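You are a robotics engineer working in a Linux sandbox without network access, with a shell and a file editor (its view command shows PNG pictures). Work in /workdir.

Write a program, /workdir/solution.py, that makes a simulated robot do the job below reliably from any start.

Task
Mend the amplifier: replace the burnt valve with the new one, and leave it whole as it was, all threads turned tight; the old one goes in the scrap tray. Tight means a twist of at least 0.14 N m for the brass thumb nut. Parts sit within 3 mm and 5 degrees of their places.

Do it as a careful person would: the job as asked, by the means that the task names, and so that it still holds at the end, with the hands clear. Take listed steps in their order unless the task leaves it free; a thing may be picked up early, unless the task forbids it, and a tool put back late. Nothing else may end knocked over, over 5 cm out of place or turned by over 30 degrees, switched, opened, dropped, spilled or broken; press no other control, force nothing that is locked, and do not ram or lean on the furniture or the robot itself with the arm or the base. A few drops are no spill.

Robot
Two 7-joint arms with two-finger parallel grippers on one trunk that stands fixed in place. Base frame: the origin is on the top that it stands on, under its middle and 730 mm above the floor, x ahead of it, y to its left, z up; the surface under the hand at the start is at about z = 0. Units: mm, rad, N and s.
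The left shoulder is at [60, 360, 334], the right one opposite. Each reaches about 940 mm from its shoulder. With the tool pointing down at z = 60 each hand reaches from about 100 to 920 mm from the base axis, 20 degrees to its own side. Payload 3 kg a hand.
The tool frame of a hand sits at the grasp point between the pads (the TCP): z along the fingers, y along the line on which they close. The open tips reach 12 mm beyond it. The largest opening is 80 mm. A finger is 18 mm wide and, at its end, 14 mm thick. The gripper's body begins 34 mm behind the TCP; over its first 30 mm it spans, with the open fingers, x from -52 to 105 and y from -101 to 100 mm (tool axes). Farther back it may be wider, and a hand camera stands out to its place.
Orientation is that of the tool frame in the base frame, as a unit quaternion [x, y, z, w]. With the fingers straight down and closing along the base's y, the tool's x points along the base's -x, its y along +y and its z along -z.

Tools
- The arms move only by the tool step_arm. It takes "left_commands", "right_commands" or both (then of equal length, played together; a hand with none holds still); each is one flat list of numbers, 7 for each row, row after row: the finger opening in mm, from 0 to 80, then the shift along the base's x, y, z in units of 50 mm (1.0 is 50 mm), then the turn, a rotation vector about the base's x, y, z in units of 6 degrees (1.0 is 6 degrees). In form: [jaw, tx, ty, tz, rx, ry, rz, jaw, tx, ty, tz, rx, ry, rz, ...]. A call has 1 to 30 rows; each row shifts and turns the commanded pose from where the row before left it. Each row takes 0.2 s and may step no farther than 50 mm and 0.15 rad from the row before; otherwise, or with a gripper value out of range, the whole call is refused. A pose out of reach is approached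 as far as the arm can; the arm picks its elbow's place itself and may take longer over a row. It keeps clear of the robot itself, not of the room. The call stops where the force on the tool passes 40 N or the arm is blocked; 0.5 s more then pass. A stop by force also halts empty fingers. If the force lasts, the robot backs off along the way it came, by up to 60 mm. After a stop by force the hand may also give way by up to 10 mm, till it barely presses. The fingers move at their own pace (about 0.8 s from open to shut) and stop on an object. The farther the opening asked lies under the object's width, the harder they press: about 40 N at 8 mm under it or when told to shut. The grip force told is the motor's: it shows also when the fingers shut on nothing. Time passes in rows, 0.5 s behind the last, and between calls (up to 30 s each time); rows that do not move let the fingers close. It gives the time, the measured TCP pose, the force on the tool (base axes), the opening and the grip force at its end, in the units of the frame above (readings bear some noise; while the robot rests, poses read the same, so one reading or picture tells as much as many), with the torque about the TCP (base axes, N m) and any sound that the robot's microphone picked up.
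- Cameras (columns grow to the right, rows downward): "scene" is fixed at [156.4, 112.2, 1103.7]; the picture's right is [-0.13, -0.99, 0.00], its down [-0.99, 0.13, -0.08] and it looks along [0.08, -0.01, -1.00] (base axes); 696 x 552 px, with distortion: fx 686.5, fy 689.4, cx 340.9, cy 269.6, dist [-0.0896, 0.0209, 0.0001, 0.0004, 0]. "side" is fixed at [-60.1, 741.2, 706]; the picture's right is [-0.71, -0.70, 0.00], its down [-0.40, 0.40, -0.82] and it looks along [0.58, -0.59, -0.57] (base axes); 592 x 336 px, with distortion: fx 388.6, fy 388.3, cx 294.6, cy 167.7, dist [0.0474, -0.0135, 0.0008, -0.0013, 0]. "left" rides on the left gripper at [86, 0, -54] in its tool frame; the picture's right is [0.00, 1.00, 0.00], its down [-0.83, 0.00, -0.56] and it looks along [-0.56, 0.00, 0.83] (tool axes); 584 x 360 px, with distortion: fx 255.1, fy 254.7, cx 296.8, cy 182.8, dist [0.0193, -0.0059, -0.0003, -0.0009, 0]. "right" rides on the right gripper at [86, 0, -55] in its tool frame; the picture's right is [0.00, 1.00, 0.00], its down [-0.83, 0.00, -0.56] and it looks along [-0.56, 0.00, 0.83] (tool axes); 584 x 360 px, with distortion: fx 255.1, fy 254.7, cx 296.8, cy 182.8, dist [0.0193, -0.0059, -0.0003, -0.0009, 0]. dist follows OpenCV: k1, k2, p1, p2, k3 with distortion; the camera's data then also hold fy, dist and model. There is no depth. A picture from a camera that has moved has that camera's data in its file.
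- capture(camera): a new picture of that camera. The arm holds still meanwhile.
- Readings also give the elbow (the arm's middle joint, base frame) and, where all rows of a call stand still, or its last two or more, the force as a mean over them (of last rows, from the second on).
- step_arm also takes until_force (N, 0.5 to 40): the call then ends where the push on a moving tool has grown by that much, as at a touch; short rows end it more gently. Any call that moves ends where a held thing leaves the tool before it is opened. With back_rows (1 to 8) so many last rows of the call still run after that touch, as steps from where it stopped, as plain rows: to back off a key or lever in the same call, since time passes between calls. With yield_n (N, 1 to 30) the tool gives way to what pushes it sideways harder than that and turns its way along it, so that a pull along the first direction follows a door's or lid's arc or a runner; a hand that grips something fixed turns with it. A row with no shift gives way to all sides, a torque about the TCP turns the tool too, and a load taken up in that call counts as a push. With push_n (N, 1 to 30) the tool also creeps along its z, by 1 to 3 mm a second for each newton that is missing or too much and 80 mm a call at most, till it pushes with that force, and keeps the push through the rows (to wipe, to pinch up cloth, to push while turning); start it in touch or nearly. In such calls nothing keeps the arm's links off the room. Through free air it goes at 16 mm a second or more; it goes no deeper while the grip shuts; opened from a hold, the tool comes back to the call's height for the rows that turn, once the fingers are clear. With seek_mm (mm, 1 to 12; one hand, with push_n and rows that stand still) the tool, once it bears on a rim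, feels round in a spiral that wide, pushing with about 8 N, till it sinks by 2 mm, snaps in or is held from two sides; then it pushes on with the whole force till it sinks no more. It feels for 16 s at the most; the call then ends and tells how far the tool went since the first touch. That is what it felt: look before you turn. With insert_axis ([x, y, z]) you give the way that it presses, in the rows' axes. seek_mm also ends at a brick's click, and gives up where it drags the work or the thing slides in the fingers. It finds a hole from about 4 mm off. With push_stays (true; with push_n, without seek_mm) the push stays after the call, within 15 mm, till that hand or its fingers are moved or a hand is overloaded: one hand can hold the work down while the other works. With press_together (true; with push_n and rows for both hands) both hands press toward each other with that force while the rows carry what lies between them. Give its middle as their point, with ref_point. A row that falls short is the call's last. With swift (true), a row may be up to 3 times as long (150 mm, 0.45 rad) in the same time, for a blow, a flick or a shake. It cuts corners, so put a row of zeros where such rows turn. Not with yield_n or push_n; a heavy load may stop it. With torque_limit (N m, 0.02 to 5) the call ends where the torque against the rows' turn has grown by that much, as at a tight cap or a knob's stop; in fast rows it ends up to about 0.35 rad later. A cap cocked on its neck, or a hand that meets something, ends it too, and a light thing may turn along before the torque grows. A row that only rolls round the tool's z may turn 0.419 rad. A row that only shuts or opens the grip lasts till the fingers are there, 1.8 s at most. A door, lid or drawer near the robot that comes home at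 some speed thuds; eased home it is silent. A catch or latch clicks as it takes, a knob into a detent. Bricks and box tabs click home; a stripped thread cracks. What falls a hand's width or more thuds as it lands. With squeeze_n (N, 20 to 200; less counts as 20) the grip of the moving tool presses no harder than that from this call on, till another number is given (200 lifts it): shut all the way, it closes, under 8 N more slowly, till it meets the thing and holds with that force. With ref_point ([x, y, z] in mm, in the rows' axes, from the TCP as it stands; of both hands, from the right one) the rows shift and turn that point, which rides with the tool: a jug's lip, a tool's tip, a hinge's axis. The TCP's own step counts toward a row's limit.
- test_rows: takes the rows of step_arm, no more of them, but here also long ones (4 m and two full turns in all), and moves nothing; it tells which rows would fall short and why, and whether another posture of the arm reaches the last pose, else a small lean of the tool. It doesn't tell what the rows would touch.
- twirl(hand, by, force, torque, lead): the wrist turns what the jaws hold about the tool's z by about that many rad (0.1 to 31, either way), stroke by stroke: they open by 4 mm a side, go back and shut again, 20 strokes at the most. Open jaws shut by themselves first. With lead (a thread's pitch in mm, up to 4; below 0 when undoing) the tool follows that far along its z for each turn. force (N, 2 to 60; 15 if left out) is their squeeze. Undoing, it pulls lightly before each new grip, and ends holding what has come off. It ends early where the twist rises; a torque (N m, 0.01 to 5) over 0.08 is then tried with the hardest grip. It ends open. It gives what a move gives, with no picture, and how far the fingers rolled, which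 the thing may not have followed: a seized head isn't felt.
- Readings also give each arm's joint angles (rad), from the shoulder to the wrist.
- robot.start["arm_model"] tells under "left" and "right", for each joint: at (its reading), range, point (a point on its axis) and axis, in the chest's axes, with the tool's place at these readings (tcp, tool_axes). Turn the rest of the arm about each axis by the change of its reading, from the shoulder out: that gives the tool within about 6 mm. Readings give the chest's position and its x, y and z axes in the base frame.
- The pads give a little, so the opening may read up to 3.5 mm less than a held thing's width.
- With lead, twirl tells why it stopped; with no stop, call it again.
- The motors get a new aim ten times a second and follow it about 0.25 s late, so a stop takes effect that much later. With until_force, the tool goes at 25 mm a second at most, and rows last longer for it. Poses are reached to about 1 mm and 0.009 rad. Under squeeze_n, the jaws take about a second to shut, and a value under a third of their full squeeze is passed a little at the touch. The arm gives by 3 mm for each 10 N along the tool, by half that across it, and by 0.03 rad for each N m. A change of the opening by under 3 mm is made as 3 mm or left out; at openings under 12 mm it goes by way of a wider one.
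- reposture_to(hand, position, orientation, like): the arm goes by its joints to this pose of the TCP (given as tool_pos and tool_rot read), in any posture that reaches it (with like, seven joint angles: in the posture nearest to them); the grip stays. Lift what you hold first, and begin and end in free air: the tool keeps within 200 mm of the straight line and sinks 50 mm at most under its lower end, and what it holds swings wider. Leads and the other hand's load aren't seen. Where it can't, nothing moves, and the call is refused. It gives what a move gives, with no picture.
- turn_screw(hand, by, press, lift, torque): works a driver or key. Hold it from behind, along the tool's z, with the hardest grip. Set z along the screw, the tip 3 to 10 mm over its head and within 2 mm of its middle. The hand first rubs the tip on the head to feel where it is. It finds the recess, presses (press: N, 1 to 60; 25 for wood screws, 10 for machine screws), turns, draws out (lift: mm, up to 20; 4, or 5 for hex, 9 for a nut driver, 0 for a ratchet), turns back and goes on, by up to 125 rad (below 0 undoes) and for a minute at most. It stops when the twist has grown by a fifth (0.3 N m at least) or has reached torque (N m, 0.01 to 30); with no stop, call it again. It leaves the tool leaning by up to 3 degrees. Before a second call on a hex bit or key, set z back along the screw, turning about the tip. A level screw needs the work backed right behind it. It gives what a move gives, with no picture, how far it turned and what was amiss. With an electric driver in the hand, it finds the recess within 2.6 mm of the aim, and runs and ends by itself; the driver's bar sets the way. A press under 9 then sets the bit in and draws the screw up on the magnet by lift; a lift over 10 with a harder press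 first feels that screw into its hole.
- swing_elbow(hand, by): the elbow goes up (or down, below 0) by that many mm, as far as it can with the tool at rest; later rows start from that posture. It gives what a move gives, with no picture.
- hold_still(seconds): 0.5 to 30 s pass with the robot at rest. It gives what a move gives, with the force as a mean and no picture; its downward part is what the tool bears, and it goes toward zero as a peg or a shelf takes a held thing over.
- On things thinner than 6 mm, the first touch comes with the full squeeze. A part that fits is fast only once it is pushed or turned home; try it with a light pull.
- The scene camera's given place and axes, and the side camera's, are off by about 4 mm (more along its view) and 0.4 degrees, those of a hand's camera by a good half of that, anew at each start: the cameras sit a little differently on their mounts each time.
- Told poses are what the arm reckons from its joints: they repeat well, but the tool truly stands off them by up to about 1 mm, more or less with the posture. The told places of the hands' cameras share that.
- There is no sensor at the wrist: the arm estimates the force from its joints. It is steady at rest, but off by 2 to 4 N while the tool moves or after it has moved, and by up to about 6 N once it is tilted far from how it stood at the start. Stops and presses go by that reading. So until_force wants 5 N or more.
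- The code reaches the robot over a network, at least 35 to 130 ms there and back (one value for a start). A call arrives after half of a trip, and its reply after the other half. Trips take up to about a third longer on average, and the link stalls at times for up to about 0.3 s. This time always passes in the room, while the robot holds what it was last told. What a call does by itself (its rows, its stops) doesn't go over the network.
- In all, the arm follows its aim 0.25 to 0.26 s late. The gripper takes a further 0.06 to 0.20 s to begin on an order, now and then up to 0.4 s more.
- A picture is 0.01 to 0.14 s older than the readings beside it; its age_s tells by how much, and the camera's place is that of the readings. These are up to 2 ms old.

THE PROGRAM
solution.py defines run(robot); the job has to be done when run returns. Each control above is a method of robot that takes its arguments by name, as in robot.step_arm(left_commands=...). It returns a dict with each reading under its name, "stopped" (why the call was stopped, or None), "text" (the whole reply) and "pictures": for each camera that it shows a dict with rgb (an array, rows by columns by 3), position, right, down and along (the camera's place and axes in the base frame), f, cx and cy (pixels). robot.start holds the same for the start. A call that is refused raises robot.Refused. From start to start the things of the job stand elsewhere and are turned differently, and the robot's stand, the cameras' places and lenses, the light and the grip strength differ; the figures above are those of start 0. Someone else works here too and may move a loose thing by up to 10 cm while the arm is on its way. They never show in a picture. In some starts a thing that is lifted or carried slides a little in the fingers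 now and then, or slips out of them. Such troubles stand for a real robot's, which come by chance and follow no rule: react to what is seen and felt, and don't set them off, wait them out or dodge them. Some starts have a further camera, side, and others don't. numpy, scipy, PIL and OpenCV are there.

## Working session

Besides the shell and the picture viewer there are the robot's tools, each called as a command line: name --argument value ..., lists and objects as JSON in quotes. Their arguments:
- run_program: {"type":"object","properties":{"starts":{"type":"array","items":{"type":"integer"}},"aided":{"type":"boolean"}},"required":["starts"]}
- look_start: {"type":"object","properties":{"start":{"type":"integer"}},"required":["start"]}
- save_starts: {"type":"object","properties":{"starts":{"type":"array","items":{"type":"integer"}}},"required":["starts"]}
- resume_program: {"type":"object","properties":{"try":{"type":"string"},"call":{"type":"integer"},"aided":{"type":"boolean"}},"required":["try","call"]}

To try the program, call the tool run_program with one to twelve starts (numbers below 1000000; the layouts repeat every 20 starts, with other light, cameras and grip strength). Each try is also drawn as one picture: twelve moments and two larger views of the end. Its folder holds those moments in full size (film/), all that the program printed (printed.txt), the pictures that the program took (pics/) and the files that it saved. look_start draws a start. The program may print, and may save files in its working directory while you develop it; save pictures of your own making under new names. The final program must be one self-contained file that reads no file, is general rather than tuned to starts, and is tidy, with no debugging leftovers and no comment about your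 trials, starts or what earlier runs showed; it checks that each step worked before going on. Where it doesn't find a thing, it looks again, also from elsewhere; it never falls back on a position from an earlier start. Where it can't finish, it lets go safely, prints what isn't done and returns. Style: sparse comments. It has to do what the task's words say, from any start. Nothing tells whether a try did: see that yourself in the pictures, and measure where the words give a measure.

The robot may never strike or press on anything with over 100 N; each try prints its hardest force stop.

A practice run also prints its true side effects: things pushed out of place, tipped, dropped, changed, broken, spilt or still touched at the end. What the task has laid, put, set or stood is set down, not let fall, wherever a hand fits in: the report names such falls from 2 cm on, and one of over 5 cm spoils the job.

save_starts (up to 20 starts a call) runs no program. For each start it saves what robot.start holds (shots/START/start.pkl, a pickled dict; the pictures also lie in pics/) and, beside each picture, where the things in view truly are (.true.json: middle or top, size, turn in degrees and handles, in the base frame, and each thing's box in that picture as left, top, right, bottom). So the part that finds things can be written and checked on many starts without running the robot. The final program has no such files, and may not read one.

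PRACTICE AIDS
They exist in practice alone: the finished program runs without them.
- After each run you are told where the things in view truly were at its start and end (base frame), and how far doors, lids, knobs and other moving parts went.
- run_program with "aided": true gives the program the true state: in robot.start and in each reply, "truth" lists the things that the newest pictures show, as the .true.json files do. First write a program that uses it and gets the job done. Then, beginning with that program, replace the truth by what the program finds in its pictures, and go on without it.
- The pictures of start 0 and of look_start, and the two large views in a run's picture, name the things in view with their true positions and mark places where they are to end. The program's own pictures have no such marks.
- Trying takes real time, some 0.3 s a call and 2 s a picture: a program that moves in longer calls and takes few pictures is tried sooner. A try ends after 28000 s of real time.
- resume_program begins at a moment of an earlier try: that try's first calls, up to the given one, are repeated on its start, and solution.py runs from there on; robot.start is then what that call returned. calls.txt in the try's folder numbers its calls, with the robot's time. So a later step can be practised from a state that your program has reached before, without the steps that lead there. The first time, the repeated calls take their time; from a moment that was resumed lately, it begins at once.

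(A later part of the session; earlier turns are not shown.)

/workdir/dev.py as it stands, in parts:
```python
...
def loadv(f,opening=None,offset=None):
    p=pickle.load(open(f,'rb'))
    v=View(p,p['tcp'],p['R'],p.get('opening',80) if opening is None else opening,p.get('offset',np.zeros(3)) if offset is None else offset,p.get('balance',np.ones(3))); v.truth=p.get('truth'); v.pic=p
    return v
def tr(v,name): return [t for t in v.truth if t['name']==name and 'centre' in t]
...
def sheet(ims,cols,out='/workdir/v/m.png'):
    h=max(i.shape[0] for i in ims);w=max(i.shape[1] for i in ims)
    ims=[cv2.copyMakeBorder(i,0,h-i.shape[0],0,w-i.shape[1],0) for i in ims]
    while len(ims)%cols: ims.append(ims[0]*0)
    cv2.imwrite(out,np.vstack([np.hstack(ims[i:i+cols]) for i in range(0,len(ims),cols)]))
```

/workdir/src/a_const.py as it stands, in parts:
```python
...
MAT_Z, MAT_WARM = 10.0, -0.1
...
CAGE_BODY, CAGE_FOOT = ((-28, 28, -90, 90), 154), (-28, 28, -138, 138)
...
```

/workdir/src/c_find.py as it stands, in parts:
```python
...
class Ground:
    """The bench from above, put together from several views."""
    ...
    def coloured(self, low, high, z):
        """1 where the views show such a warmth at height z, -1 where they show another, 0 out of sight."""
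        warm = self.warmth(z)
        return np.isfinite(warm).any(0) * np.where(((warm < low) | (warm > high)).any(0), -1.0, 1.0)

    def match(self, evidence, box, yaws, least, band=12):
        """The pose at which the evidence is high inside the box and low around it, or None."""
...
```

```bash
cd /workdir && cat src/f_job.py
```

```text
class Job:
    def __init__(self, robot):
        readings = dict(robot.start)
        self.left, self.right = Arm(robot, "left", readings), Arm(robot, "right", readings)
        self.arm, self.parked = self.left, []
        self.amp = self.tray = self.block = self.ground = self.leaflet = self.valve = None
        self.cage = self.shield = None
        self.nuts, self.studs, self.seats = {}, {}, {}
        self.valve_stands = False

    def park(self, arm):
        if arm not in self.parked:
            side = np.sign(arm.shoulder[1])
            arm.jaw = arm.jaw if arm.held else 80.0
            arm.travel((480, side * 360, 400), DOWN)
            arm.unwind()
            if self.amp is not None:
                arm.fly((380, self.amp[1] + 520 if side > 0 else -520, 440), DOWN)
            self.parked.append(arm)

    def use(self, arm):
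        self.park(self.right if arm is self.left else self.left)
        self.arm = arm
        if arm in self.parked:
            self.parked.remove(arm)
        return arm

    # Finding things

    def survey(self):
        views = []
        for arm, y in ((self.left, 330), (self.right, -120)):
            self.arm, arm.jaw = arm, 50.0
            fits = []
            for yaw in (0, 15, -15):
                view = arm.look_down(np.array([400, y, 470]), yaw)
                fits.append(camera_offset(view))
                if fits[-1][1] > 0.8:
                    break
            arm.offset = arm.offset + max(fits, key=lambda fit: fit[1])[0]
            arm.balance = arm.balance * white_balance(arm.view())
            arm.jaw = 80.0
            views.append(arm.look_down(np.array([400, y, 470]) + np.random.uniform(-15, 15, 3)))
        self.ground = ground = Ground(views)
        self.amp = need(ground.amplifier(), "the amplifier")
        self.tray = need(ground.tray(), "the scrap tray")
        self.block = need(ground.block(), "the wooden block")
        self.leaflet = ground.leaflet(self.amp)

    def look_at_amplifier(self, arm, caged):
        for shift, height in ((0, 430), (-30, 380), (20, 480)):
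            arm.jaw = 80.0
            view = arm.look_down(place(self.amp, (40 + shift, shift, height)), self.amp[2])
            pose = fit_chassis(view, self.amp, caged)
            if pose is None:
                pose = Ground([view]).amplifier()
                pose = None if pose is None else fit_chassis(view, pose, caged)
            if pose is not None:
                break
        self.amp = need(pose, "the amplifier")
        return view

    def solids(self):
        """What stands on the mat while the amplifier is open, as (pose, box, top)."""
        solids = [(self.amp, box, top) for box, top in FITTINGS + [(CHASSIS, CHASSIS_Z), ((-12, 44, 112, 144), NUT_TOP)]]
        solids += [(self.block, BLOCK, BLOCK_Z), (self.tray, TRAY, TRAY_Z)] + self.leaflet
        if self.cage is not None:
            solids += [(self.cage, CAGE_BODY[0], CAGE_GRIP + 14), (self.cage, CAGE_FOOT, MAT_Z + 3)]
        if self.shield is not None:
            solids.append((at(self.shield, 0), SHIELD, MAT_Z + 76))
        return solids

    def free_spot(self, ground, box, near, yaw):
        """The pose nearest to near at which such a box stands on the bare mat."""
        bare = ground.mat.copy()
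        for pose, taken, _ in self.solids():
            bare &= beyond(pose, taken, ground.points) > 0
        spots = ground.points[ground.fitting(bare, box, yaw, 11)]
        check(len(spots), "the mat has no free place")
        return at(spots[np.argmin(np.linalg.norm(spots - at(near, 0), axis=1))], yaw)

    # The thumb nuts. end is 1 for the left one, which the right arm works, and -1 for the right one.

    def over_nut(self, end, swing=35):
        return pointing(self.amp[2] + 180 - end * (90 - swing), 36)

    def look_at_end(self, end):
        """Looks at this end of the chassis. Returns the arm, its view and the pose of the amplifier in it."""
        arm = self.use(self.right if end > 0 else self.left)
        for _ in range(2):
            arm.jaw = 32.0
            arm.travel(place(self.amp, (0, end * STUD_Y, 230)), self.over_nut(end))
            view = arm.view()
            pose = fit_chassis(view, self.amp, True)
            if pose is not None:
                return arm, view, pose
            self.look_at_amplifier(arm, True)
        raise Trouble("the amplifier wasn't found")

    def close_in_on_nut(self, arm, end, nut):
        """Brings the open fingers around the nut whose top is at about this place. Returns its true place."""
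        for height, reach in ((45, 8), (22, 5)):
            arm.fly(nut + height * Z, self.over_nut(end))
            nut = need(find_nut(arm.view(), nut, reach), "the nut")
        arm.fly(nut + 20 * Z, self.over_nut(end))
        arm.approach(nut + 3.5 * Z, self.over_nut(end))
        return nut

    def feel_nut(self, arm, end, nut):
        """The height of the TCP with the shut fingertips on the nut."""
        axes = self.over_nut(end)
        tips = at(nut - axes @ (-9, 0, 12), nut[2] + 15)
        arm.move(at(arm.aim, tips[2] + 10), axes)
        arm.jaw = 0.0
        arm.move(tips + 10 * Z)
        arm.rest(2, squeeze_n=25)
        arm.touch(tips[2], above=8)
        arm.shift(-0.7 * Z)
        height = arm.tcp[2]
        arm.move(tips + 10 * Z)
        arm.open(32)
        arm.fly(at(nut, tips[2] + 10), axes)
        return height

    def stroke(self, arm, end, p, sense, force):
        """Turns the nut by the little that the cage leaves room for; sense 1 undoes it."""
        first, last = (20, 50) if sense * end > 0 else (50, 20)
        arm.move(p, self.over_nut(end, first))
        check(abs(arm.grip(force) - 21) < 3, "the fingers missed the nut")
        arm.move(p, self.over_nut(end, last), swing=4)
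        arm.open(32)

    def spin(self, arm, end, p, sense, cycles):
        """Spins a loose nut by wiping it with each finger in turn."""
        axes = self.over_nut(end, 25)
        across, middle = axes[:, 1], p - 2 * unit(axes[:, 2] * [1, 1, 0])
        along = sense * np.cross(Z, across)
        arm.move(p, axes)
        arm.open(24)
        cycle = [middle + 7 * a * along + 3.7 * b * across for a, b in ((-1, -1), (1, -1), (1, 1), (-1, 1))]
        arm.follow([(corner, axes) for corner in [middle - 7 * along] + cycle * cycles + [middle - 7 * along, p]])

    def comes_up(self, arm):
        check(abs(arm.grip(25) - 21) < 3, "the fingers missed the nut")
        height = arm.tcp[2]
        arm.shift(3 * Z)
        free = arm.tcp[2] - height > 2
        if not free:
            arm.shift(-3 * Z)
        return free

    def lay_nut_down(self, arm, end):
        spot = place(self.amp, (31.5, end * 131, NUT_TOP - 3))
        arm.move(at(arm.aim, 102), step=10)
        arm.move(at(spot, 102), self.over_nut(end), step=15)
        arm.touch(CHASSIS_Z + NUT_GRIP)
        self.nuts[end] = spot
        arm.open(28)
        arm.shift(40 * Z)

    def take_off_nut(self, end):
        arm, view, amp = self.look_at_end(end)
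        nut = find_nut(view, place(amp, (0, end * STUD_Y, NUT_TOP)), 5)
        if nut is None and end in self.nuts:
            return
        nut = self.close_in_on_nut(arm, end, need(nut, "the nut"))
        p = nut + 3.5 * Z
        if end not in self.seats:
            self.studs[end] = (nut - at(amp, 0)) @ rz(amp[2])
            self.seats[end] = self.feel_nut(arm, end, nut)
            arm.approach(p, self.over_nut(end))
        for batch in range(16):
            for _ in range(2 * (batch % 8 == 0)):
                self.stroke(arm, end, p, 1, 40)
            self.spin(arm, end, p, 1, 6)
            p[2] = min(p[2] + 0.9, NUT_TOP + 7.5)
            if batch > 2 and self.comes_up(arm):
                self.nuts[end], arm.held = nut, arm.opening
                return self.lay_nut_down(arm, end)
            arm.open(32)
        raise Trouble("the nut doesn't come off")

    def put_on_nut(self, end):
        arm, view, amp = self.look_at_end(end)
        stud = place(amp, self.studs[end])
        if find_nut(view, stud + 3 * Z, 3) is None:
            arm.jaw = 28.0
            nut = need(find_nut(view, self.nuts[end], 40), "the nut")
            self.nuts[end] = self.close_in_on_nut(arm, end, nut)
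            check(arm.take(25, 21), "the fingers missed the nut")
            self.start_nut(arm, end, stud)
        else:
            self.close_in_on_nut(arm, end, stud + 3 * Z)
        self.run_nut_down(arm, end, stud)

    def start_nut(self, arm, end, stud):
        arm.move(at(arm.aim, 102), step=10)
        arm.fly(at(stud, 102), self.over_nut(end))
        for _ in range(3):
            nut = need(find_nut(arm.view(), arm.tcp - 3.5 * Z, 6), "the nut")
            arm.move(at(arm.tcp + stud - nut, 100), self.over_nut(end))
            if arm.touch(86, above=11) < 89 or arm.seek(4, 3) < 89:
                break
            arm.fly(at(stud, 102), self.over_nut(end))
        else:
            raise Trouble("the nut doesn't go on its stud")
        p = at(stud, 84.5)
        for _ in range(5):
            arm.held = None
            arm.move(at(arm.aim, arm.tcp[2] - 1.5), self.over_nut(end, 35 - 15 * end), swing=4)
            if not self.comes_up(arm):
                return arm.open(32)
            arm.shift(-3 * Z)
            arm.open(32)
            arm.move(at(stud, 86), self.over_nut(end, 35 + 15 * end))
            arm.grip(25)
        raise Trouble("the nut's thread doesn't catch")

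    def run_nut_down(self, arm, end, stud):
        rise = 5.0
        for _ in range(6):
            for _ in range(int(rise) + 2):
                self.spin(arm, end, at(stud, NUT_TOP + 3.5 + np.clip(rise - 1, 0, 4)), -1, 6)
                rise -= 0.9
            arm.open(32)
            for _ in range(2):
                self.stroke(arm, end, at(stud, NUT_TOP + 3.5), -1, 40)
            rise = self.feel_nut(arm, end, stud) - self.seats[end]
            arm.approach(at(stud, NUT_TOP + 3.5), self.over_nut(end))
            if rise < 0.35:
                break
        else:
            raise Trouble("the nut doesn't run down")
        for _ in range(7):
            self.stroke(arm, end, at(stud, NUT_TOP + 3.5), -1, 40)
        arm.move(axes=self.over_nut(end))
        arm.shift(40 * Z)

    # The cage

    def set_cage_down(self, arm):
        axes = pointing(self.cage[2] - 90)
        arm.move(at(arm.aim, CLEAR_Z), step=15)
        arm.fly((self.cage[0], self.amp[1] - 40, CLEAR_Z), axes, step=25)
        arm.fly(at(self.cage, MAT_Z + CAGE_GRIP + 40), axes, step=25)
        arm.touch(MAT_Z + CAGE_GRIP)
        arm.open(40)
        arm.shift(50 * Z)

    def take_off_cage(self):
        arm = self.use(self.left)
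        self.look_at_amplifier(arm, True)
        self.cage = None
        self.cage = self.free_spot(self.ground, CAGE_FOOT, (245, -165), self.amp[2])
        handle, axes = at(self.amp, CHASSIS_Z + CAGE_GRIP), pointing(self.amp[2] - 90)
        arm.jaw = 40.0
        arm.travel(handle + 30 * Z, axes)
        arm.approach(handle, axes)
        if not arm.take(60, 12):
            return arm.open(40)
        check(not arm.shift(20 * Z, step=5, until_force=16), "the cage doesn't come off")
        self.set_cage_down(arm)

    def put_on_cage(self):
        arm = self.use(self.left)
        self.look_at_amplifier(arm, False)
        arm.jaw = 60.0
        for height in (150, 60):
            axes = pointing(self.cage[2] - 90)
            arm.travel(place(self.cage, (0, 40 * (height > 100), MAT_Z + CAGE_GRIP + height)), axes, 0 if height < 100 else CLEAR_Z)
            pose = need(find_cage(arm.view()), "the cage")
            self.cage = at(pose, self.amp[2] + wrap(2 * (pose[2] - self.amp[2])) / 2)
        handle, axes = at(self.cage, MAT_Z + CAGE_GRIP), pointing(self.cage[2] - 90)
        arm.jaw = 40.0
        arm.fly(handle + 25 * Z, axes)
        arm.approach(handle, axes)
        check(arm.take(60, 12), "the fingers missed the cage")
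        seat, axes = at(self.amp, CHASSIS_Z + CAGE_GRIP), pointing(self.amp[2] - 90)
        arm.move(handle + 40 * Z, step=15)
        arm.fly((handle[0], self.amp[1] - 40, CLEAR_Z), axes, step=25)
        arm.fly(at(seat, CLEAR_Z), axes, step=25)
        check(not arm.move(seat + 20 * Z, axes, step=10, until_force=10), "the cage doesn't go over the valves")
        for twist in (0, 0.8, -0.8, 1.6, -1.6):
            arm.move(seat + 18 * Z, rz(twist) @ axes, step=8)
            if arm.touch(seat[2], above=18) < seat[2] + 4 or arm.seek(5, 4) < seat[2] + 4:
                arm.open(40)
                return arm.shift(50 * Z)
        raise Trouble("the cage doesn't go on its studs")

    # The shield and the burnt valve

    def reach_into_socket(self, arm, jaw, z):
        self.look_at_amplifier(arm, False)
        p, axes = place(self.amp, (0, SOCKET_Y, z)), pointing(self.amp[2] + 90)
        arm.jaw = jaw
        arm.travel(at(p, 158), axes)
        arm.approach(p, axes)

    def set_shield_down(self, arm):
        arm.move(at(arm.aim, 215), step=20)
        arm.travel(at(self.shield, MAT_Z + SHIELD_GRIP + 15), pointing(self.amp[2] + 90), 215)
        arm.touch(MAT_Z + SHIELD_GRIP)
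        arm.open(56)
        arm.shift(50 * Z)

    def take_off_shield(self):
        arm = self.use(self.right)
        self.shield = None
        self.shield = self.free_spot(self.ground, SHIELD, place(self.amp, (48, -185, 0)), 0)
        self.reach_into_socket(arm, 56, CHASSIS_Z + SHIELD_GRIP)
        if not arm.take(30, 39.5):
            return arm.open(56)
        arm.shift(15 * Z, step=5)
        self.set_shield_down(arm)

    def put_on_shield(self):
        arm = self.use(self.right)
        self.look_at_amplifier(arm, False)
        top, axes = at(self.shield, MAT_Z + 76), pointing(self.amp[2] + 90)
        arm.jaw = 60.0
        for height, reach in ((110, 40), (40, 10)):
            arm.travel(top + height * Z, axes, 0 if height < 100 else CLEAR_Z)
            self.shield = top = need(find_shield(arm.view(), top, reach), "the shield")
        arm.fly(top + 20 * Z, axes)
        arm.approach(at(top, MAT_Z + SHIELD_GRIP), axes)
        check(arm.take(30, 39.5), "the fingers missed the shield")
        seat = place(self.amp, (0, SOCKET_Y, CHASSIS_Z + SHIELD_GRIP))
        arm.travel(at(seat, 200), axes, 215)
        check(not arm.move(seat + 12 * Z, axes, step=10, until_force=8), "the shield doesn't go over the valve")
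        for force in (12, 20):
            if arm.seek(force, 4) < seat[2] + 1.5 or "snap" in arm.heard:
                arm.open(56)
                return arm.shift(50 * Z)
            arm.move(seat + 12 * Z, axes)
        raise Trouble("the shield doesn't snap home")

    def scrap_burnt_valve(self):
        arm = self.use(self.right)
        self.reach_into_socket(arm, 44, 114)
        check(arm.take(30, 27), "the fingers missed the burnt valve")
        arm.shift(20 * Z, step=3)
        self.lay_in_tray(arm)

    def lay_in_tray(self, arm):
        axes, load = pointing(-70, 58), block_of((-19, 19), (-19, 19), (-20, 68), 90)
        for _ in range(4):
            arm.travel(at(self.tray, 225) + 130 * rz(-70)[:, 0], pointing(-70, CAMERA_LEAN), 215)
            self.tray = need(Ground([arm.view().hide(load)]).tray(), "the scrap tray")
            p = at(self.tray, 55) + 14 * rz(-70)[:, 0]
            arm.fly(p + 110 * Z, axes, step=30)
            arm.fly(p + 45 * Z, axes, step=20)
            if shows_tray(arm.view().hide(load), self.tray):
                arm.touch(p[2], above=12, below=12)
                arm.open(50)
                return arm.shift(60 * Z)
        raise Trouble("the scrap tray wasn't found")

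    # The new valve

    def look_for_valve(self, arm):
        arm.jaw = 80.0
        for eye in ((400, 200, 470), (330, 100, 430), (450, 300, 470), (350, -100, 470)):
            view = arm.look_down(np.array(eye) + self.amp[1] * Y)
            self.valve = find_valve(view, view.eye, 400, self.tray)
            if self.valve is not None:
                break
        need(self.valve, "the new valve")
        eye = at(self.valve, 300)
        eye[0] = max(eye[0], arm.shoulder[0] + 260)
        self.valve = need(find_valve(arm.look_down(eye), self.valve, 120, self.tray), "the new valve")

    def can_grasp(self, arm, valve, grasp):
        p, axes = valve_grasp(valve, *grasp)
        wrist = p - 210 * axes[:, 2]
        turned = arm.heading(p, axes) - bearing(p - arm.shoulder)
        return (300 < apart(wrist, arm.shoulder) < 760 and abs(turned) < 150 and hand_room(self.solids(), p, axes, 44) > 4)

    def can_upright(self, valve):
        return abs(wrap(valve[2] + 10)) < 65 and self.can_grasp(self.left, valve, UPRIGHTING)

    def plan_carry(self):
        """An arm, a grasp and a better place for the valve, from which it can be stood up."""
        ground, solids = self.ground, self.solids()
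        spots = []
        for p in place(self.block, grid(np.arange(-130, 60, 15), np.arange(-30, 130, 15)).reshape(-1, 3)):
            for yaw in (0, -30, 30, -60):
                outline = place(at(p, yaw), block_of((-52, 52), (-32, 32), (MAT_Z, MAT_Z)))
                if clearance(solids, outline) > 0 and ground.covers(outline) and self.can_upright(at(p, yaw)):
                    spots.append(at(p, yaw))
        spots.sort(key=lambda spot: apart(spot, self.valve) / 4 + apart(spot, place(self.block, (13, 90, 0))) / 2 + abs(spot[2]))
        for grasp in CARRYING:
            for arm in (self.left, self.right):
                if self.can_grasp(arm, self.valve, grasp) and arm.reaches([valve_grasp(self.valve, *grasp)], CLEAR_Z):
                    for spot in [spot for spot in spots if self.can_grasp(arm, spot, grasp)][:30:6]:
                        if arm.reaches([valve_grasp(pose, *grasp) for pose in (self.valve, spot)], CLEAR_Z):
                            return arm, grasp, spot
        raise Trouble("no hand gets at the new valve")

    def grasp_valve(self, arm, grasp):
        arm.jaw = 44.0
        for height in (100, 35):
            p, axes = valve_grasp(self.valve, *grasp)
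            arm.travel(p + height * Z, axes, 0 if height < 100 else CLEAR_Z)
            seen = need(find_valve(arm.view(), self.valve, 10), "the new valve")
            check(apart(seen, self.valve) < 10 and abs(wrap(seen[2] - self.valve[2])) < 14, "the new valve has moved")
            if grasp == UPRIGHTING or arm is self.right:
                self.valve = seen
        arm.approach(*valve_grasp(self.valve, *grasp))
        check(arm.take(30, 26.5), "the fingers missed the new valve")

    def stand_valve_up(self):
        arm = self.use(self.left)
        view = arm.look_down(at(self.block, 300))
        hole = need(find_hole(view, at(self.block, BLOCK_Z)), "the block's hole")
        self.block = at(hole, self.block[2])
        for _ in range(3):
            self.look_for_valve(self.use(self.left))
            if self.can_upright(self.valve):
                break
            arm, grasp, spot = self.plan_carry()
            self.grasp_valve(self.use(arm), grasp)
            p, axes = valve_grasp(spot, *grasp)
            height = self.carrying_height(spot, grasp)
            arm.travel(p + 12 * Z, axes, height)
            arm.touch(p[2])
            arm.open(44)
            arm.shift(60 * Z)
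        else:
            raise Trouble("the new valve doesn't lie well")
        arm = self.left
        self.grasp_valve(arm, UPRIGHTING)
        arm.shift(70 * Z, step=15)
        axes = pointing(-75, -47)
        p = at(hole, 64.3) - 3.5 * rz(-75)[:, 0]
        arm.fly(at(arm.aim, 125), pointing(-35))
        arm.fly(at(p, 115), axes)
        arm.fly(at(p, 88), axes)
        check(arm.touch(p[2], above=22, below=8) < p[2] + 6 or arm.seek(5, 6) < p[2] + 6, "the new valve doesn't go into the block")
        arm.open(50)
        arm.shift(-50 * axes[:, 2])
        arm.shift(60 * Z)

    def carrying_height(self, spot, grasp):
        """The lowest height at which the valve and the hand pass everything on the way to the spot."""
        arm, solids = self.arm, self.solids()
        for height in range(70, 200, 20):
            way = arm.between(arm.route((arm.aim, arm.aim_axes), valve_grasp(spot, *grasp), height), 20, 10)
            if all(hand_room(solids, p, axes, 27) > 12 and clearance(solids, ring(55, -30, 16)[:, 0] + p) > 0
                   for p, axes in way if p[2] > height - 1):
                return height
        return 200

    def plug_valve_in(self):
        arm = self.use(self.left)
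        self.look_at_amplifier(arm, False)
        foot, stripe = at(self.block, BLOCK_Z), None
        arm.jaw = 60.0
        for yaw in (0, -70, -140, 70, 140, -35, -105, 35, 105):
            arm.travel(at(foot, 125) - 20 * rz(yaw)[:, 0], pointing(yaw), 0 if yaw else CLEAR_Z)
            view = arm.view()
            seen = find_base(view, foot)
            stripe = find_stripe(view, foot if seen is None else seen)
            if stripe is not None:
                break
        need(stripe, "the new valve's stripe")
        yaw = min((wrap(stripe - 180 + aside) for aside in (-40, 40)), key=abs)
        arm.jaw = 44.0
        arm.travel(at(foot, 115), pointing(yaw), 0)
        arm.approach(foot + VALVE_GRIP * Z, pointing(yaw))
        check(arm.take(45, 26.5), "the fingers missed the new valve")
        arm.shift(25 * Z, step=8)
        socket, yaw = place(self.amp, (0, SOCKET_Y, 64)), wrap(yaw + self.amp[2] + 180 - stripe)
        arm.travel(at(socket, 190), pointing(yaw), 205)
        view = arm.view()
        seen = find_socket(view, socket)
        foot = need(find_base(view, arm.tcp - VALVE_GRIP * Z), "the new valve")
        stripe = need(find_stripe(view, foot), "the new valve's stripe")
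        error = wrap(self.amp[2] + 180 - stripe)
        p, yaw = socket - rz(error) @ (foot - arm.tcp), bearing(arm.axes[:, 1]) - 90 + error
        arm.fly(at(p, 150), pointing(yaw))
        for twist in (0, 9, -9):
            arm.move(at(p, 131), pointing(yaw + twist), step=8)
            if arm.seek(10, 5) < 122:
                arm.move(at(arm.aim, 105), step=3, until_force=18)
                if "snap" in arm.heard or arm.tcp[2] < 115.5:
                    arm.open(40)
                    return arm.shift(60 * Z)
            arm.move(at(arm.aim, 133), step=5)
        raise Trouble("the new valve doesn't go into its socket")

    # The order of work

    def recover(self):
        arm = self.arm
        if not arm.held:
            arm.open(max(arm.opening + 8, 32) if arm.opening < 60 else arm.opening)
            arm.shift(60 * Z)
        else:
            raise SystemExit("held")

    def steps(self):
        return [("look over the bench", self.survey),
                ("take off the left nut", lambda: self.take_off_nut(1)),
                ("take off the right nut", lambda: self.take_off_nut(-1)),
                ("take off the cage", self.take_off_cage),
                ("take off the shield", self.take_off_shield),
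                ("put the burnt valve in the scrap tray", self.scrap_burnt_valve),
                ("stand the new valve in the block", self.stand_valve_up),
                ("plug the new valve in", self.plug_valve_in),
                ("put on the shield", self.put_on_shield),
                ("put on the cage", self.put_on_cage),
                ("screw on the right nut", lambda: self.put_on_nut(-1)),
                ("screw on the left nut", lambda: self.put_on_nut(1))]

    def attempt(self, step):
        for _ in range(3):
            try:
                step()
                return None
            except Trouble as trouble:
                fault = trouble
                self.recover()
        return fault


def run(robot):
    job = Job(robot)
    steps = job.steps()
    for index, (_, step) in enumerate(steps):
        fault = job.attempt(step)
        if fault:
            print(f"Stopped because {fault}. Not done:", "; ".join(name for name, _ in steps[index:]))
            break
    job.park(job.left)
    job.park(job.right)
```

```bash
cd /workdir && cat dbg.py dev.py lg.sh mont.py; ls runs | tail -20; ls runs/030_start17 | head -80
```

```text
# ---- development hooks ----
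import pickle as _pk, sys as _sys
np.set_printoptions(precision=2, suppress=True, linewidth=220)
_LOG = []
def log(*a):
    if not _LOG: _LOG.append(open('log.txt', 'w'))
    print(*a, file=_LOG[0], flush=True)
def _where(skip=2):
    f, names = _sys._getframe(skip), []
    while f:
        n = f.f_code.co_name
        if n == 'run': break
        if not n.startswith(('_', '<')) and n not in ('follow', 'move', 'rest', 'shift', 'view', 'call'): names.append(n)
        f = f.f_back
    return names[::-1]
_N = [0]
_call = Arm.call
def _logged_call(self, name, **kw):
    reply = _call(self, name, **kw); _N[0] += 1
    w = _where()
    if name == 'capture':
        p = reply['pictures'][self.side]
        fn = 'p%04d_%s_%s' % (_N[0], self.side[0], w[-1] if w else 'run')
        _pk.dump({**p, 'tcp': self.tcp, 'R': self.axes, 'opening': self.opening, 'offset': self.offset, 'balance': self.balance, 'truth': reply.get('truth'), 'where': w}, open(fn + '.pkl', 'wb'))
        log(_N[0], 'PIC', fn)
    else:
        extra = [l[:110] for l in reply['text'].split('\n') if not l.startswith(('left joints', 'right joints', 'left_', 'right_', 'chest', 'time_s', 'head pan', 'stops so'))]
        opts = {k: v for k, v in kw.items() if not k.endswith('commands') and name == 'step_arm'}
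        log(_N[0], '%.1f' % reply['time_s'], self.side[0], '/'.join(w[-3:]), name if name != 'step_arm' else '', opts or '', 'at', self.tcp, 'F', self.read('force'), 'T', self.read('torque'), 'op', self.opening, self.read('grip_force'), 'j', self.read('joint angles'), extra or '')
    return reply
Arm.call = _logged_call
def now(readings, name): return [t for t in readings.get('truth') or [] if t['name'] == name and 'centre' in t]
def _fmt(x):
    if isinstance(x, (np.ndarray, float, np.floating)): return str(np.round(x, 2))
    if isinstance(x, tuple): return '(' + ', '.join(_fmt(y) for y in x) + ')'
    return str(x)[:60]
def _wrap(name, holder=None):
    f = globals()[name] if holder is None else getattr(holder, name)
    def g(*a, **k):
        r = f(*a, **k)
        log('   =', name, _fmt(r), '<-', [_fmt(x) for x in a if isinstance(x, np.ndarray) and x.size < 5])
        return r
    if holder is None: globals()[name] = g
    else: setattr(holder, name, g)
for _n in ('camera_offset', 'white_balance', 'fit_chassis', 'find_nut', 'find_valve', 'find_cage', 'find_shield', 'find_hole', 'find_socket', 'find_stripe', 'find_base', 'shows_tray'): _wrap(_n)
for _n in ('amplifier', 'tray', 'block', 'leaflet'): _wrap(_n, Ground)
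for _n in ('touch', 'seek', 'reaches'): _wrap(_n, Arm)
if 'Job' in globals():
    for _n in ('feel_nut', 'free_spot', 'plan_carry', 'carrying_height', 'comes_up'): _wrap(_n, Job)
    _tinit = Trouble.__init__
    def _ti(self, *a):
        _tinit(self, *a); log('!!! TROUBLE', a, _where()); print('!', _N[0], _where()[1:3], str(a[0])[:80])
    Trouble.__init__ = _ti
    _view = Arm.view
    _last = {}
    def _v(self):
        v = _view(self)
        out = []
        for t in self.readings.get('truth') or []:
            if 'centre' not in t: continue
            k = t['name'] + ('' if 'nut' not in t['name'] else 'L' if t['centre'][1] > _last.get('amplifier chassis', [[0, 75]])[0][1] else 'R')
            s = (t['centre'], t['yaw'], t['tilt'])
            if _last.get(k) != s: out.append((k,) + s); _last[k] = s
        if out: log('   TRUTH', out)
        return v
    Arm.view = _v
    _spin = Job.spin
    def _sp(self, arm, *a):
        _spin(self, arm, *a)
        if 'truth' in self.left.robot.start and _PEEK: arm.view()
    Job.spin = _sp
    _stroke = Job.stroke
    def _st(self, arm, *a):
        _stroke(self, arm, *a)
        if 'truth' in self.left.robot.start and _PEEK: arm.view()
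    Job.stroke = _st
_PEEK = True
import glob,pickle,sys,os
import numpy as np
np.set_printoptions(precision=2,suppress=True,linewidth=200)
for f in sorted(glob.glob('/workdir/src/[a-z]_*.py')): exec(compile(open(f).read(),f,'exec'))
def loadv(f,opening=None,offset=None):
    p=pickle.load(open(f,'rb'))
    v=View(p,p['tcp'],p['R'],p.get('opening',80) if opening is None else opening,p.get('offset',np.zeros(3)) if offset is None else offset,p.get('balance',np.ones(3))); v.truth=p.get('truth'); v.pic=p
    return v
def tr(v,name): return [t for t in v.truth if t['name']==name and 'centre' in t]
def draw(v,pts,sc=4,half=None,img=None,col=(0,255,0),label=None):
    uv=v.project(np.asarray(pts,float).reshape(-1,3)); c=(uv.min(0)+uv.max(0))/2
    half=half or int((uv.max(0)-uv.min(0)).max()/2+10)
    hx,hy=(half,half) if np.isscalar(half) else half
    M=np.array([[sc,0,sc*(hx-c[0])],[0,sc,sc*(hy-c[1])]],float)
    src=v.rgb[...,::-1] if img is None else img
    im=cv2.warpAffine(np.clip(src,0,255).astype(np.uint8),M,(int(2*hx*sc),int(2*hy*sc)),flags=cv2.INTER_CUBIC)
    if im.ndim==2: im=cv2.cvtColor(im,cv2.COLOR_GRAY2BGR)
    for u in uv@M[:,:2].T+M[:,2]: cv2.circle(im,(int(round(u[0])),int(round(u[1]))),1,col,-1)
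    if label: cv2.putText(im,label,(3,12),0,.42,(0,255,255),1)
    return im
def sheet(ims,cols,out='/workdir/v/m.png'):
    h=max(i.shape[0] for i in ims);w=max(i.shape[1] for i in ims)
    ims=[cv2.copyMakeBorder(i,0,h-i.shape[0],0,w-i.shape[1],0) for i in ims]
    while len(ims)%cols: ims.append(ims[0]*0)
    cv2.imwrite(out,np.vstack([np.hstack(ims[i:i+cols]) for i in range(0,len(ims),cols)]))
#!/bin/bash
# lg.sh dir [from] [to] : short log
awk -v a=${2:-0} -v b=${3:-99999} '/^[0-9]+ /{n=$1} n>=a&&n<=b' runs/$1/log.txt | grep -v " PIC " | sed -E "s/\"(left|right) joints allow[^\"]*\",? ?//" | sed -E 's/ T \[[^]]*\]//; s/ j \[[^]]*\]//; s/ +/ /g; s/\[ /[/g; s/ \]/]/g; s/stopped in row/stop/; s/\(left hand\)|\(right hand\)//' | cut -c1-${W:-190}
import sys,cv2,numpy as np
# usage: mont.py out cols scale files...
out,cols,sc=sys.argv[1],int(sys.argv[2]),float(sys.argv[3])
ims=[]
for f in sys.argv[4:]:
    im=cv2.imread(f)
    im=cv2.resize(im,None,fx=sc,fy=sc,interpolation=cv2.INTER_CUBIC if sc>1 else cv2.INTER_AREA)
    cv2.putText(im,'/'.join(f.split('/')[-2:])[:-4],(5,15),0,0.45,(0,255,255),1)
    ims.append(im)
h=max(i.shape[0] for i in ims);w=max(i.shape[1] for i in ims)
ims=[cv2.copyMakeBorder(i,0,h-i.shape[0],0,w-i.shape[1],0) for i in ims]
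while len(ims)%cols: ims.append(np.zeros_like(ims[0]))
cv2.imwrite(out,np.vstack([np.hstack(ims[r:r+cols]) for r in range(0,len(ims),cols)]))
026_start50
026_start51
026_start54
026_start57
026_start58
027_start20
027_start23
027_start45
027_start66
028_start20
028_start23
028_start45
029_start0
029_start17
029_start3
029_start5
030_start0
030_start17
030_start3
030_start5
calls.txt
film
film.png
log.txt
p0002_l_look_down.pkl
p0003_l_survey.pkl
p0005_l_look_down.pkl
p0007_r_look_down.pkl
p0008_r_survey.pkl
p0010_r_look_down.pkl
p0016_r_look_at_end.pkl
p0018_r_close_in_on_nut.pkl
p0020_r_close_in_on_nut.pkl
p0037_r_take_off_nut.pkl
p0042_r_take_off_nut.pkl
p0046_r_take_off_nut.pkl
p0051_r_take_off_nut.pkl
p0056_r_take_off_nut.pkl
p0061_r_take_off_nut.pkl
p0069_r_take_off_nut.pkl
p0077_r_take_off_nut.pkl
p0085_r_take_off_nut.pkl
p0093_r_take_off_nut.pkl
p0109_l_look_at_end.pkl
p0111_l_close_in_on_nut.pkl
p0113_l_close_in_on_nut.pkl
p0130_l_take_off_nut.pkl
p0135_l_take_off_nut.pkl
p0139_l_take_off_nut.pkl
p0144_l_take_off_nut.pkl
p0149_l_take_off_nut.pkl
p0154_l_take_off_nut.pkl
p0162_l_take_off_nut.pkl
p0170_l_take_off_nut.pkl
p0182_l_look_down.pkl
p0199_r_look_down.pkl
p0214_r_look_down.pkl
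p0223_r_lay_in_tray.pkl
p0226_r_lay_in_tray.pkl
p0236_l_look_down.pkl
p0239_l_look_down.pkl
p0242_l_look_down.pkl
p0246_l_grasp_valve.pkl
p0248_l_grasp_valve.pkl
p0260_l_look_down.pkl
p0263_l_look_down.pkl
p0267_l_grasp_valve.pkl
p0269_l_grasp_valve.pkl
p0283_l_look_down.pkl
p0286_l_plug_valve_in.pkl
p0288_l_plug_valve_in.pkl
p0290_l_plug_valve_in.pkl
p0299_l_plug_valve_in.pkl
p0318_r_look_down.pkl
p0321_r_put_on_shield.pkl
p0323_r_put_on_shield.pkl
p0338_l_look_down.pkl
p0340_l_put_on_cage.pkl
p0342_l_put_on_cage.pkl
p0347_l_look_down.pkl
p0349_l_put_on_cage.pkl
p0351_l_put_on_cage.pkl
p0356_l_look_down.pkl
p0358_l_put_on_cage.pkl
p0360_l_put_on_cage.pkl
pics
printed.txt
solution.py
```

View /workdir/start0/pics/000_scene.png

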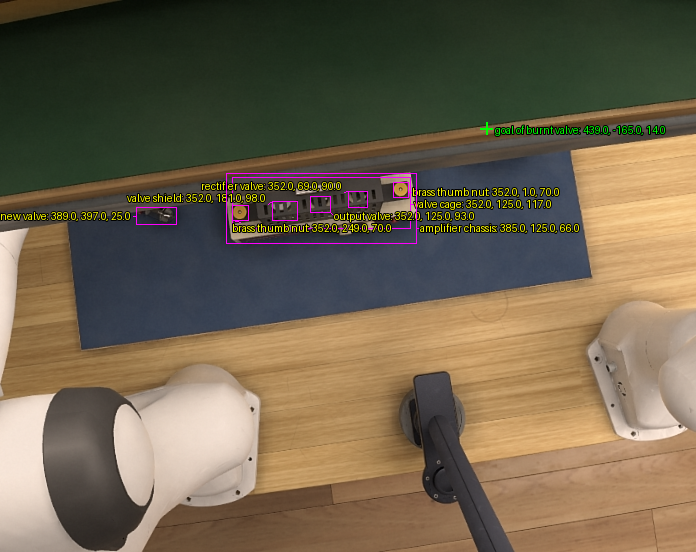

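```bash
cd /workdir && W=220 ./lg.sh 030_start17 283 346; cat > t.py <<'E'
from dev import *
ims=[]
for n in ('p0340_l_put_on_cage','p0342_l_put_on_cage'):
    v=loadv(f'runs/030_start17/{n}.pkl')
    print(n,v.tcp,tr(v,'valve cage'))
    ims.append(np.clip(v.rgb[...,::-1],0,255).astype(np.uint8))
    g=Ground([v]); top=104
    ev=g.coloured(MAT_WARM,0.15,top)
    print(g.match(ev,CAGE_BODY[0],range(-90,90,4),0.0))
    ims.append(cv2.cvtColor(np.clip(128+v.warm*400,0,255).astype(np.uint8),cv2.COLOR_GRAY2BGR))
sheet(ims,2)
E
python t.py
```

```text
 TRUTH [('new valve', [428.0, 374.0, 52.0], 106.0, 0)]
 = fit_chassis [351.98 123.08 -0.02] <- ['[352.34 124.95 -0.19]']
284 394.8 l plug_valve_in/travel/fly at [407.1 374.1 265.3] F [-0.5 -1.1 1.7] op 59.5 0.1 
285 396.2 l plug_valve_in/travel/fly at [407.3 374.1 124.7] F [0. -3.1 -0.4] op 59.5 0.0 
 = find_base [426.23 372.93 26.] <- ['[427.23 374.16 26.]']
 = find_stripe None <- ['[426.23 372.93 26.]']
287 398.8 l plug_valve_in/travel/fly at [420.7 392.8 124.5] F [-0.9 -2.6 -0.5] op 59.5 0.0 
 = find_base [426.73 375.08 26.] <- ['[427.23 374.16 26.]']
 = find_stripe None <- ['[426.73 375.08 26.]']
289 401.4 l plug_valve_in/travel/fly at [442.2 386.8 125.] F [0.9 -3.6 0.7] op 59.5 0.1 
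 = find_base None <- ['[427.23 374.16 26.]']
 = find_stripe 14.99 <- ['[427.23 374.16 26.]']
291 402.7 l plug_valve_in/travel/fly at [426.6 373.8 115.3] F [1.7 -1.2 1.8] op 44.5 0.2 
292 404.7 l attempt/plug_valve_in/approach {'until_force': 9} at [427.2 374.1 79.2] F [0.5 -1.8 2.] op 44.5 0.1 
293 406.4 l plug_valve_in/take/grip {'squeeze_n': 45} at [427.3 374. 79.] F [0.4 -2.5 2.3] op 26.4 45.5 
294 407.7 l attempt/plug_valve_in at [426.7 374.3 103.7] F [0.4 -2.2 0.1] op 26.4 45.8 
295 409.1 l plug_valve_in/travel/fly at [427.4 373.8 204.5] F [1.1 -3. -0.3] op 26.4 45.5 
296 411.9 l plug_valve_in/travel/fly at [389.3 276.5 204.4] F [0.8 -1.9 -0.8] op 26.4 45.8 
297 414.8 l plug_valve_in/travel/fly at [352.3 179.1 204.3] F [0.4 -1.9 -1.1] op 26.4 45.5 
298 415.7 l plug_valve_in/travel/fly at [352.9 179.5 190.2] F [-1.1 -2.4 0.1] op 26.4 45.9 
 TRUTH [('new valve', [353.0, 180.0, 164.0], -90.0, 1)]
 = find_socket [353.44 180.24 64.] <- ['[352. 179.08 64.]']
 = find_base [352.55 178.9 137.2] <- ['[352.9 179.5 137.2]']
 = find_stripe -182.31 <- ['[352.55 178.9 137.2]']
300 416.8 l attempt/plug_valve_in/fly at [352.2 179.8 149.3] F [-0.3 -2.7 0.3] op 26.4 45.7 
301 417.9 l attempt/plug_valve_in at [352. 179.7 131.2] F [0.7 -3.3 0.7] op 26.4 46.2 
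302 427.8 l plug_valve_in/g/seek {'push_n': 10, 'seek_mm': 5, 'insert_axis': [0, 0, -1]} at [348.9 179.4 118.1] F [0.4 -2. 1.1] op 26.6 46.1 ['the left tool went since the first touch: [-3.5, -0.6, -5.5]', 'stop 3 : it s
 = seek 118.1 <- []
303 429.1 l attempt/plug_valve_in {'until_force': 18} at [349.3 179.5 116.] F [0.9 -2.7 -3.6] op 26.6 46.0 ['stop 4 : the force on the tool changed by as much as was asked; the commanded pose now li']
304 430.5 l attempt/plug_valve_in at [349.3 179.1 134.1] F [1.4 -1.5 -2.7] op 26.6 46.1 
305 431.4 l attempt/plug_valve_in at [353.1 179.8 132.3] F [-0.5 -1.2 0.] op 26.6 45.8 
306 436.2 l plug_valve_in/g/seek {'push_n': 10, 'seek_mm': 5, 'insert_axis': [0, 0, -1]} at [351.5 179. 120.1] F [0.1 -2.1 0.] op 26.6 45.7 ['the left tool went since the first touch: [-1.8, -0.1, -6.3]', 'stop 3 : it sa
 = seek 120.1 <- []
307 437.6 l attempt/plug_valve_in {'until_force': 18} at [351.9 178.9 119.7] F [2.2 -0.3 0.1] op 26.6 45.8 ['stop 4 : the force on the tool changed by as much as was asked; the commanded pose now li']
308 438.8 l attempt/plug_valve_in at [350.9 179.3 132.7] F [0.1 -0.6 -0.9] op 26.6 45.9 
309 440.0 l attempt/plug_valve_in at [351.7 179.2 130.3] F [1.8 -2.9 -0.9] op 26.6 45.7 
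310 442.9 l plug_valve_in/g/seek {'push_n': 10, 'seek_mm': 5, 'insert_axis': [0, 0, -1]} at [351.2 179.6 118.2] F [1.3 -1.1 0.9] op 26.6 45.7 ['the left tool went since the first touch: [-0.6, 0.0, -5.1]', 'stop 3 : it s
 = seek 118.2 <- []
311 444.4 l attempt/plug_valve_in {'until_force': 18} at [351.6 179.4 115.2] F [2. -0.9 -5.6] op 26.6 46.0 ['heard: snap', 'stop 4 : the force on the tool changed by as much as was asked; the commanded pose now li']
312 445.8 l attempt/plug_valve_in/open at [351.7 179.4 115.2] F [1.1 -1.4 -0.4] op 39.5 0.1 
313 446.7 l attempt/plug_valve_in at [351. 179.2 176.9] F [-0.1 -1.8 0.8] op 39.5 0.0 
314 447.9 l park/travel/fly at [351.3 179.8 267.5] F [-0.2 -1.1 -1.1] op 79.6 0.0 
315 449.8 l park/travel/fly at [479.7 361.1 400.9] F [2.2 -0.9 0.9] op 79.6 0.1 
316 452.1 l use/park/fly at [379.6 643.3 440.8] F [0.7 -0.9 -0.1] op 79.6 0.0 
317 455.8 r look_down/travel/fly at [431.9 124.6 336.2] F [-1.5 -0.8 2.9] op 79.8 0.1 
 TRUTH [('new valve', [352.0, 180.0, 89.0], -99.0, 2)]
 = fit_chassis [351.65 125.12 -0.26] <- ['[351.98 123.08 -0.02]']
319 459.1 r put_on_shield/travel/fly at [399.7 -62.2 265.7] F [-0.5 0.8 1.1] op 59.9 0.0 
320 460.1 r put_on_shield/travel/fly at [399.5 -61.4 196.] F [-1.7 -2.7 3.] op 59.9 0.2 
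 = find_shield [400.96 -62.83 86.] <- ['[400. -62. 86.]']
322 461.1 r put_on_shield/travel/fly at [400.5 -62.7 125.6] F [-1.4 -0.8 2.6] op 59.9 0.0 
 = find_shield [400.9 -63.51 86.] <- ['[400.96 -62.83 86.]']
324 461.9 r attempt/put_on_shield/fly at [400.8 -63.4 106.] F [-2.5 -0.7 3.1] op 59.9 0.1 
325 463.9 r attempt/put_on_shield/approach {'until_force': 9} at [401. -64. 71.5] F [-0.5 -2. 4.5] op 59.9 0.0 
326 465.6 r put_on_shield/take/grip {'squeeze_n': 30} at [401. -64. 71.3] F [-0.4 -1.4 3.4] op 39.3 27.2 
327 467.2 r put_on_shield/travel/fly at [399.9 -63.1 214.7] F [0.4 -1.6 1.5] op 39.3 27.9 
328 469.5 r put_on_shield/travel/fly at [352.2 181.3 214.4] F [-2.4 -2. 1.2] op 39.3 27.2 
329 470.3 r put_on_shield/travel/fly at [351.5 181.4 200.1] F [-2.2 -3.3 -0.1] op 39.3 27.5 
330 473.5 r attempt/put_on_shield {'until_force': 8} at [352.5 180.6 134.6] F [-1. -1.2 3.1] op 39.3 27.3 
331 476.6 r put_on_shield/g/seek {'push_n': 12, 'seek_mm': 4, 'insert_axis': [0, 0, -1]} at [352.4 179.3 121.5] F [-1.2 0.2 4.5] op 39.3 27.0 ['the right tool went since the first touch: [-0.3, -2.0, -6.8]', 'heard: snap
 = seek 121.5 <- []
332 477.6 r attempt/put_on_shield/open at [352.4 179.3 121.3] F [-2. 0. 3.7] op 56.4 0.0 
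333 478.6 r attempt/put_on_shield at [352.6 179.5 171.8] F [-2.2 -0.8 -0.7] op 56.4 0.2 
334 479.7 r park/travel/fly at [352.9 179.2 266.1] F [-0.9 0.2 0.5] op 80.0 0.0 
335 483.1 r park/travel/fly at [479.8 -360.7 399.9] F [-0.5 0.6 0.2] op 80.0 0.0 
336 484.7 r use/park/fly at [379.7 -520.6 439.9] F [-0.7 0.7 0.7] op 80.0 0.0 
337 487.6 l look_down/travel/fly at [431.6 124.1 337.1] F [-0.1 -2.1 -0.9] op 79.6 0.0 
 TRUTH [('new valve', [352.0, 181.0, 89.0], -99.0, 2), ('valve shield', [353.0, 181.0, 98.0], -90.0, 0)]
 = fit_chassis [352.48 122.72 0.15] <- ['[351.65 125.12 -0.26]']
339 490.9 l put_on_cage/travel/fly at [244.4 -102.5 271.9] F [-0.6 -0.9 -0.3] op 59.7 0.0 
 = find_cage [243.02 -133.52 0.59] <- []
341 492.9 l put_on_cage/travel/fly at [242.7 -133.6 181.] F [1.8 -3.2 -0.8] op 59.7 0.1 
 = find_cage None <- []
!!! TROUBLE ("the cage wasn't found",) ['attempt', 'put_on_cage', 'need']
343 494.8 l attempt/recover/open at [242.7 -133.5 181.] F [2.8 -3.5 -1.1] op 67.6 0.0 
344 495.8 l attempt/recover at [243.3 -133.2 240.5] F [1.3 -1.8 -0.2] op 67.6 0.1 
345 497.1 l look_down/travel/fly at [243. -133.2 266.1] F [1.9 -0.3 -1.3] op 79.6 0.1 
346 500.2 l look_down/travel/fly at [432.8 123.1 336.] F [0.1 -0.6 -0.1] op 79.6 0.2 
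p0340_l_put_on_cage [ 244.4 -102.5  271.9] [{'name': 'valve cage', 'centre': [244.0, -140.0, 67.0], 'size': [275.0, 56.0, 114.0], 'yaw': -90.0, 'tilt': 0, 'foot_top_z': [10.0, 124.0]}]
[ 244. -134.    2.]
p0342_l_put_on_cage [ 242.7 -133.6  181. ] [{'name': 'valve cage', 'centre': [244.0, -140.0, 67.0], 'size': [275.0, 56.0, 114.0], 'yaw': -90.0, 'tilt': 0, 'foot_top_z': [10.0, 124.0]}]
[ 244. -136.    2.]
```

View /workdir/v/m.png

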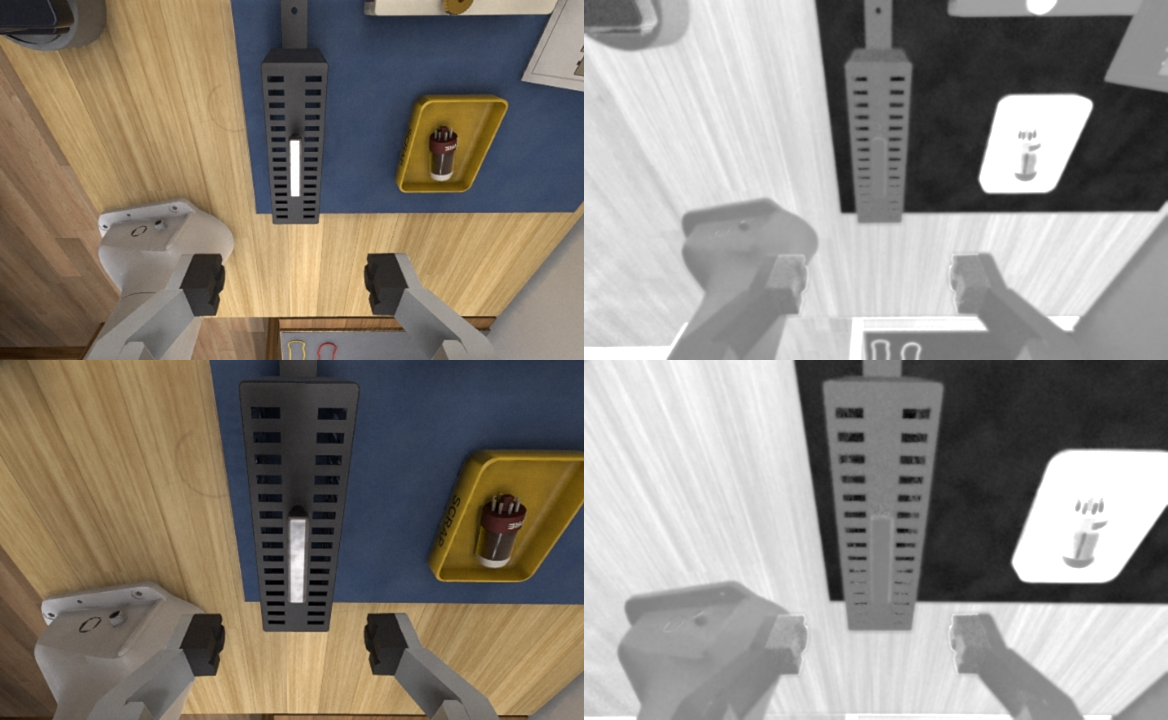

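```bash
cd /workdir && head -5 runs/030_start17/calls.txt; tail -2 runs/030_start17/calls.txt | cut -c1-200; grep -c . runs/030_start17/calls.txt; grep -c test_rows runs/030_start17/calls.txt; W=200 ./lg.sh 030_start3 225 245 | tail -22; cat runs/030_start17/printed.txt | tail -30 | cut -c1-250
```

```text
1 1.6 s step_arm
2 1.6 s capture
3 1.8 s capture
4 3.0 s step_arm
5 3.1 s capture
366 526.8 s step_arm
367 529.1 s step_arm
367
2
 TRUTH [('valve cage', [243.0, -166.0, 67.0], -90.0, 0)]
 = fit_chassis [353.56 25.81 0.14] <- ['[353.91 25.16 -0.13]']
226 312.7 r reach_into_socket/travel/fly at [352.8 82.2 265.4] F [0.2 0.3 1.7] op 55.6 0.1 
227 313.9 r reach_into_socket/travel/fly at [353.3 82.6 158.5] F [-1.4 0.5 1.7] op 55.6 0.1 
228 315.9 r take_off_shield/reach_into_socket/approach {'until_force': 9} at [353.3 81.9 122.4] F [0.5 0.5 1.5] op 55.6 0.1 
229 317.8 r take_off_shield/take/grip {'squeeze_n': 30} at [353.2 81.9 122.5] F [0.5 0.4 1.5] op 39.5 26.2 
230 319.7 r attempt/take_off_shield at [352.9 82.2 137.1] F [1.1 0. 1.] op 39.2 25.3 ['heard: pop']
231 321.0 r attempt/take_off_shield/set_shield_down at [353.3 82.4 215.] F [0.2 -0.7 0.7] op 39.2 25.1 
232 323.4 r set_shield_down/travel/fly at [402.1 -159.7 215.1] F [0.1 0.5 1.3] op 39.2 24.5 
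233 324.9 r set_shield_down/travel/fly at [401.8 -159.1 87.2] F [1.1 0.7 0.4] op 39.2 25.0 
234 325.9 r set_shield_down/g/touch at [401.7 -159.6 83.1] F [-0.3 0.5 0.6] op 39.2 24.9 ['stop 1 : the force on the tool passed its limit at 40 N (the readings are from after the']
!!! TROUBLE ('the right arm was stopped',) ['attempt', 'take_off_shield', 'set_shield_down', 'g', 'touch', 'check']
! 342 ['put_on_cage', 'need'] the cage wasn't found
! 351 ['put_on_cage', 'need'] the cage wasn't found
! 360 ['put_on_cage', 'need'] the cage wasn't found
Stopped because the cage wasn't found. Not done: put on the cage; screw on the right nut; screw on the left nut
```

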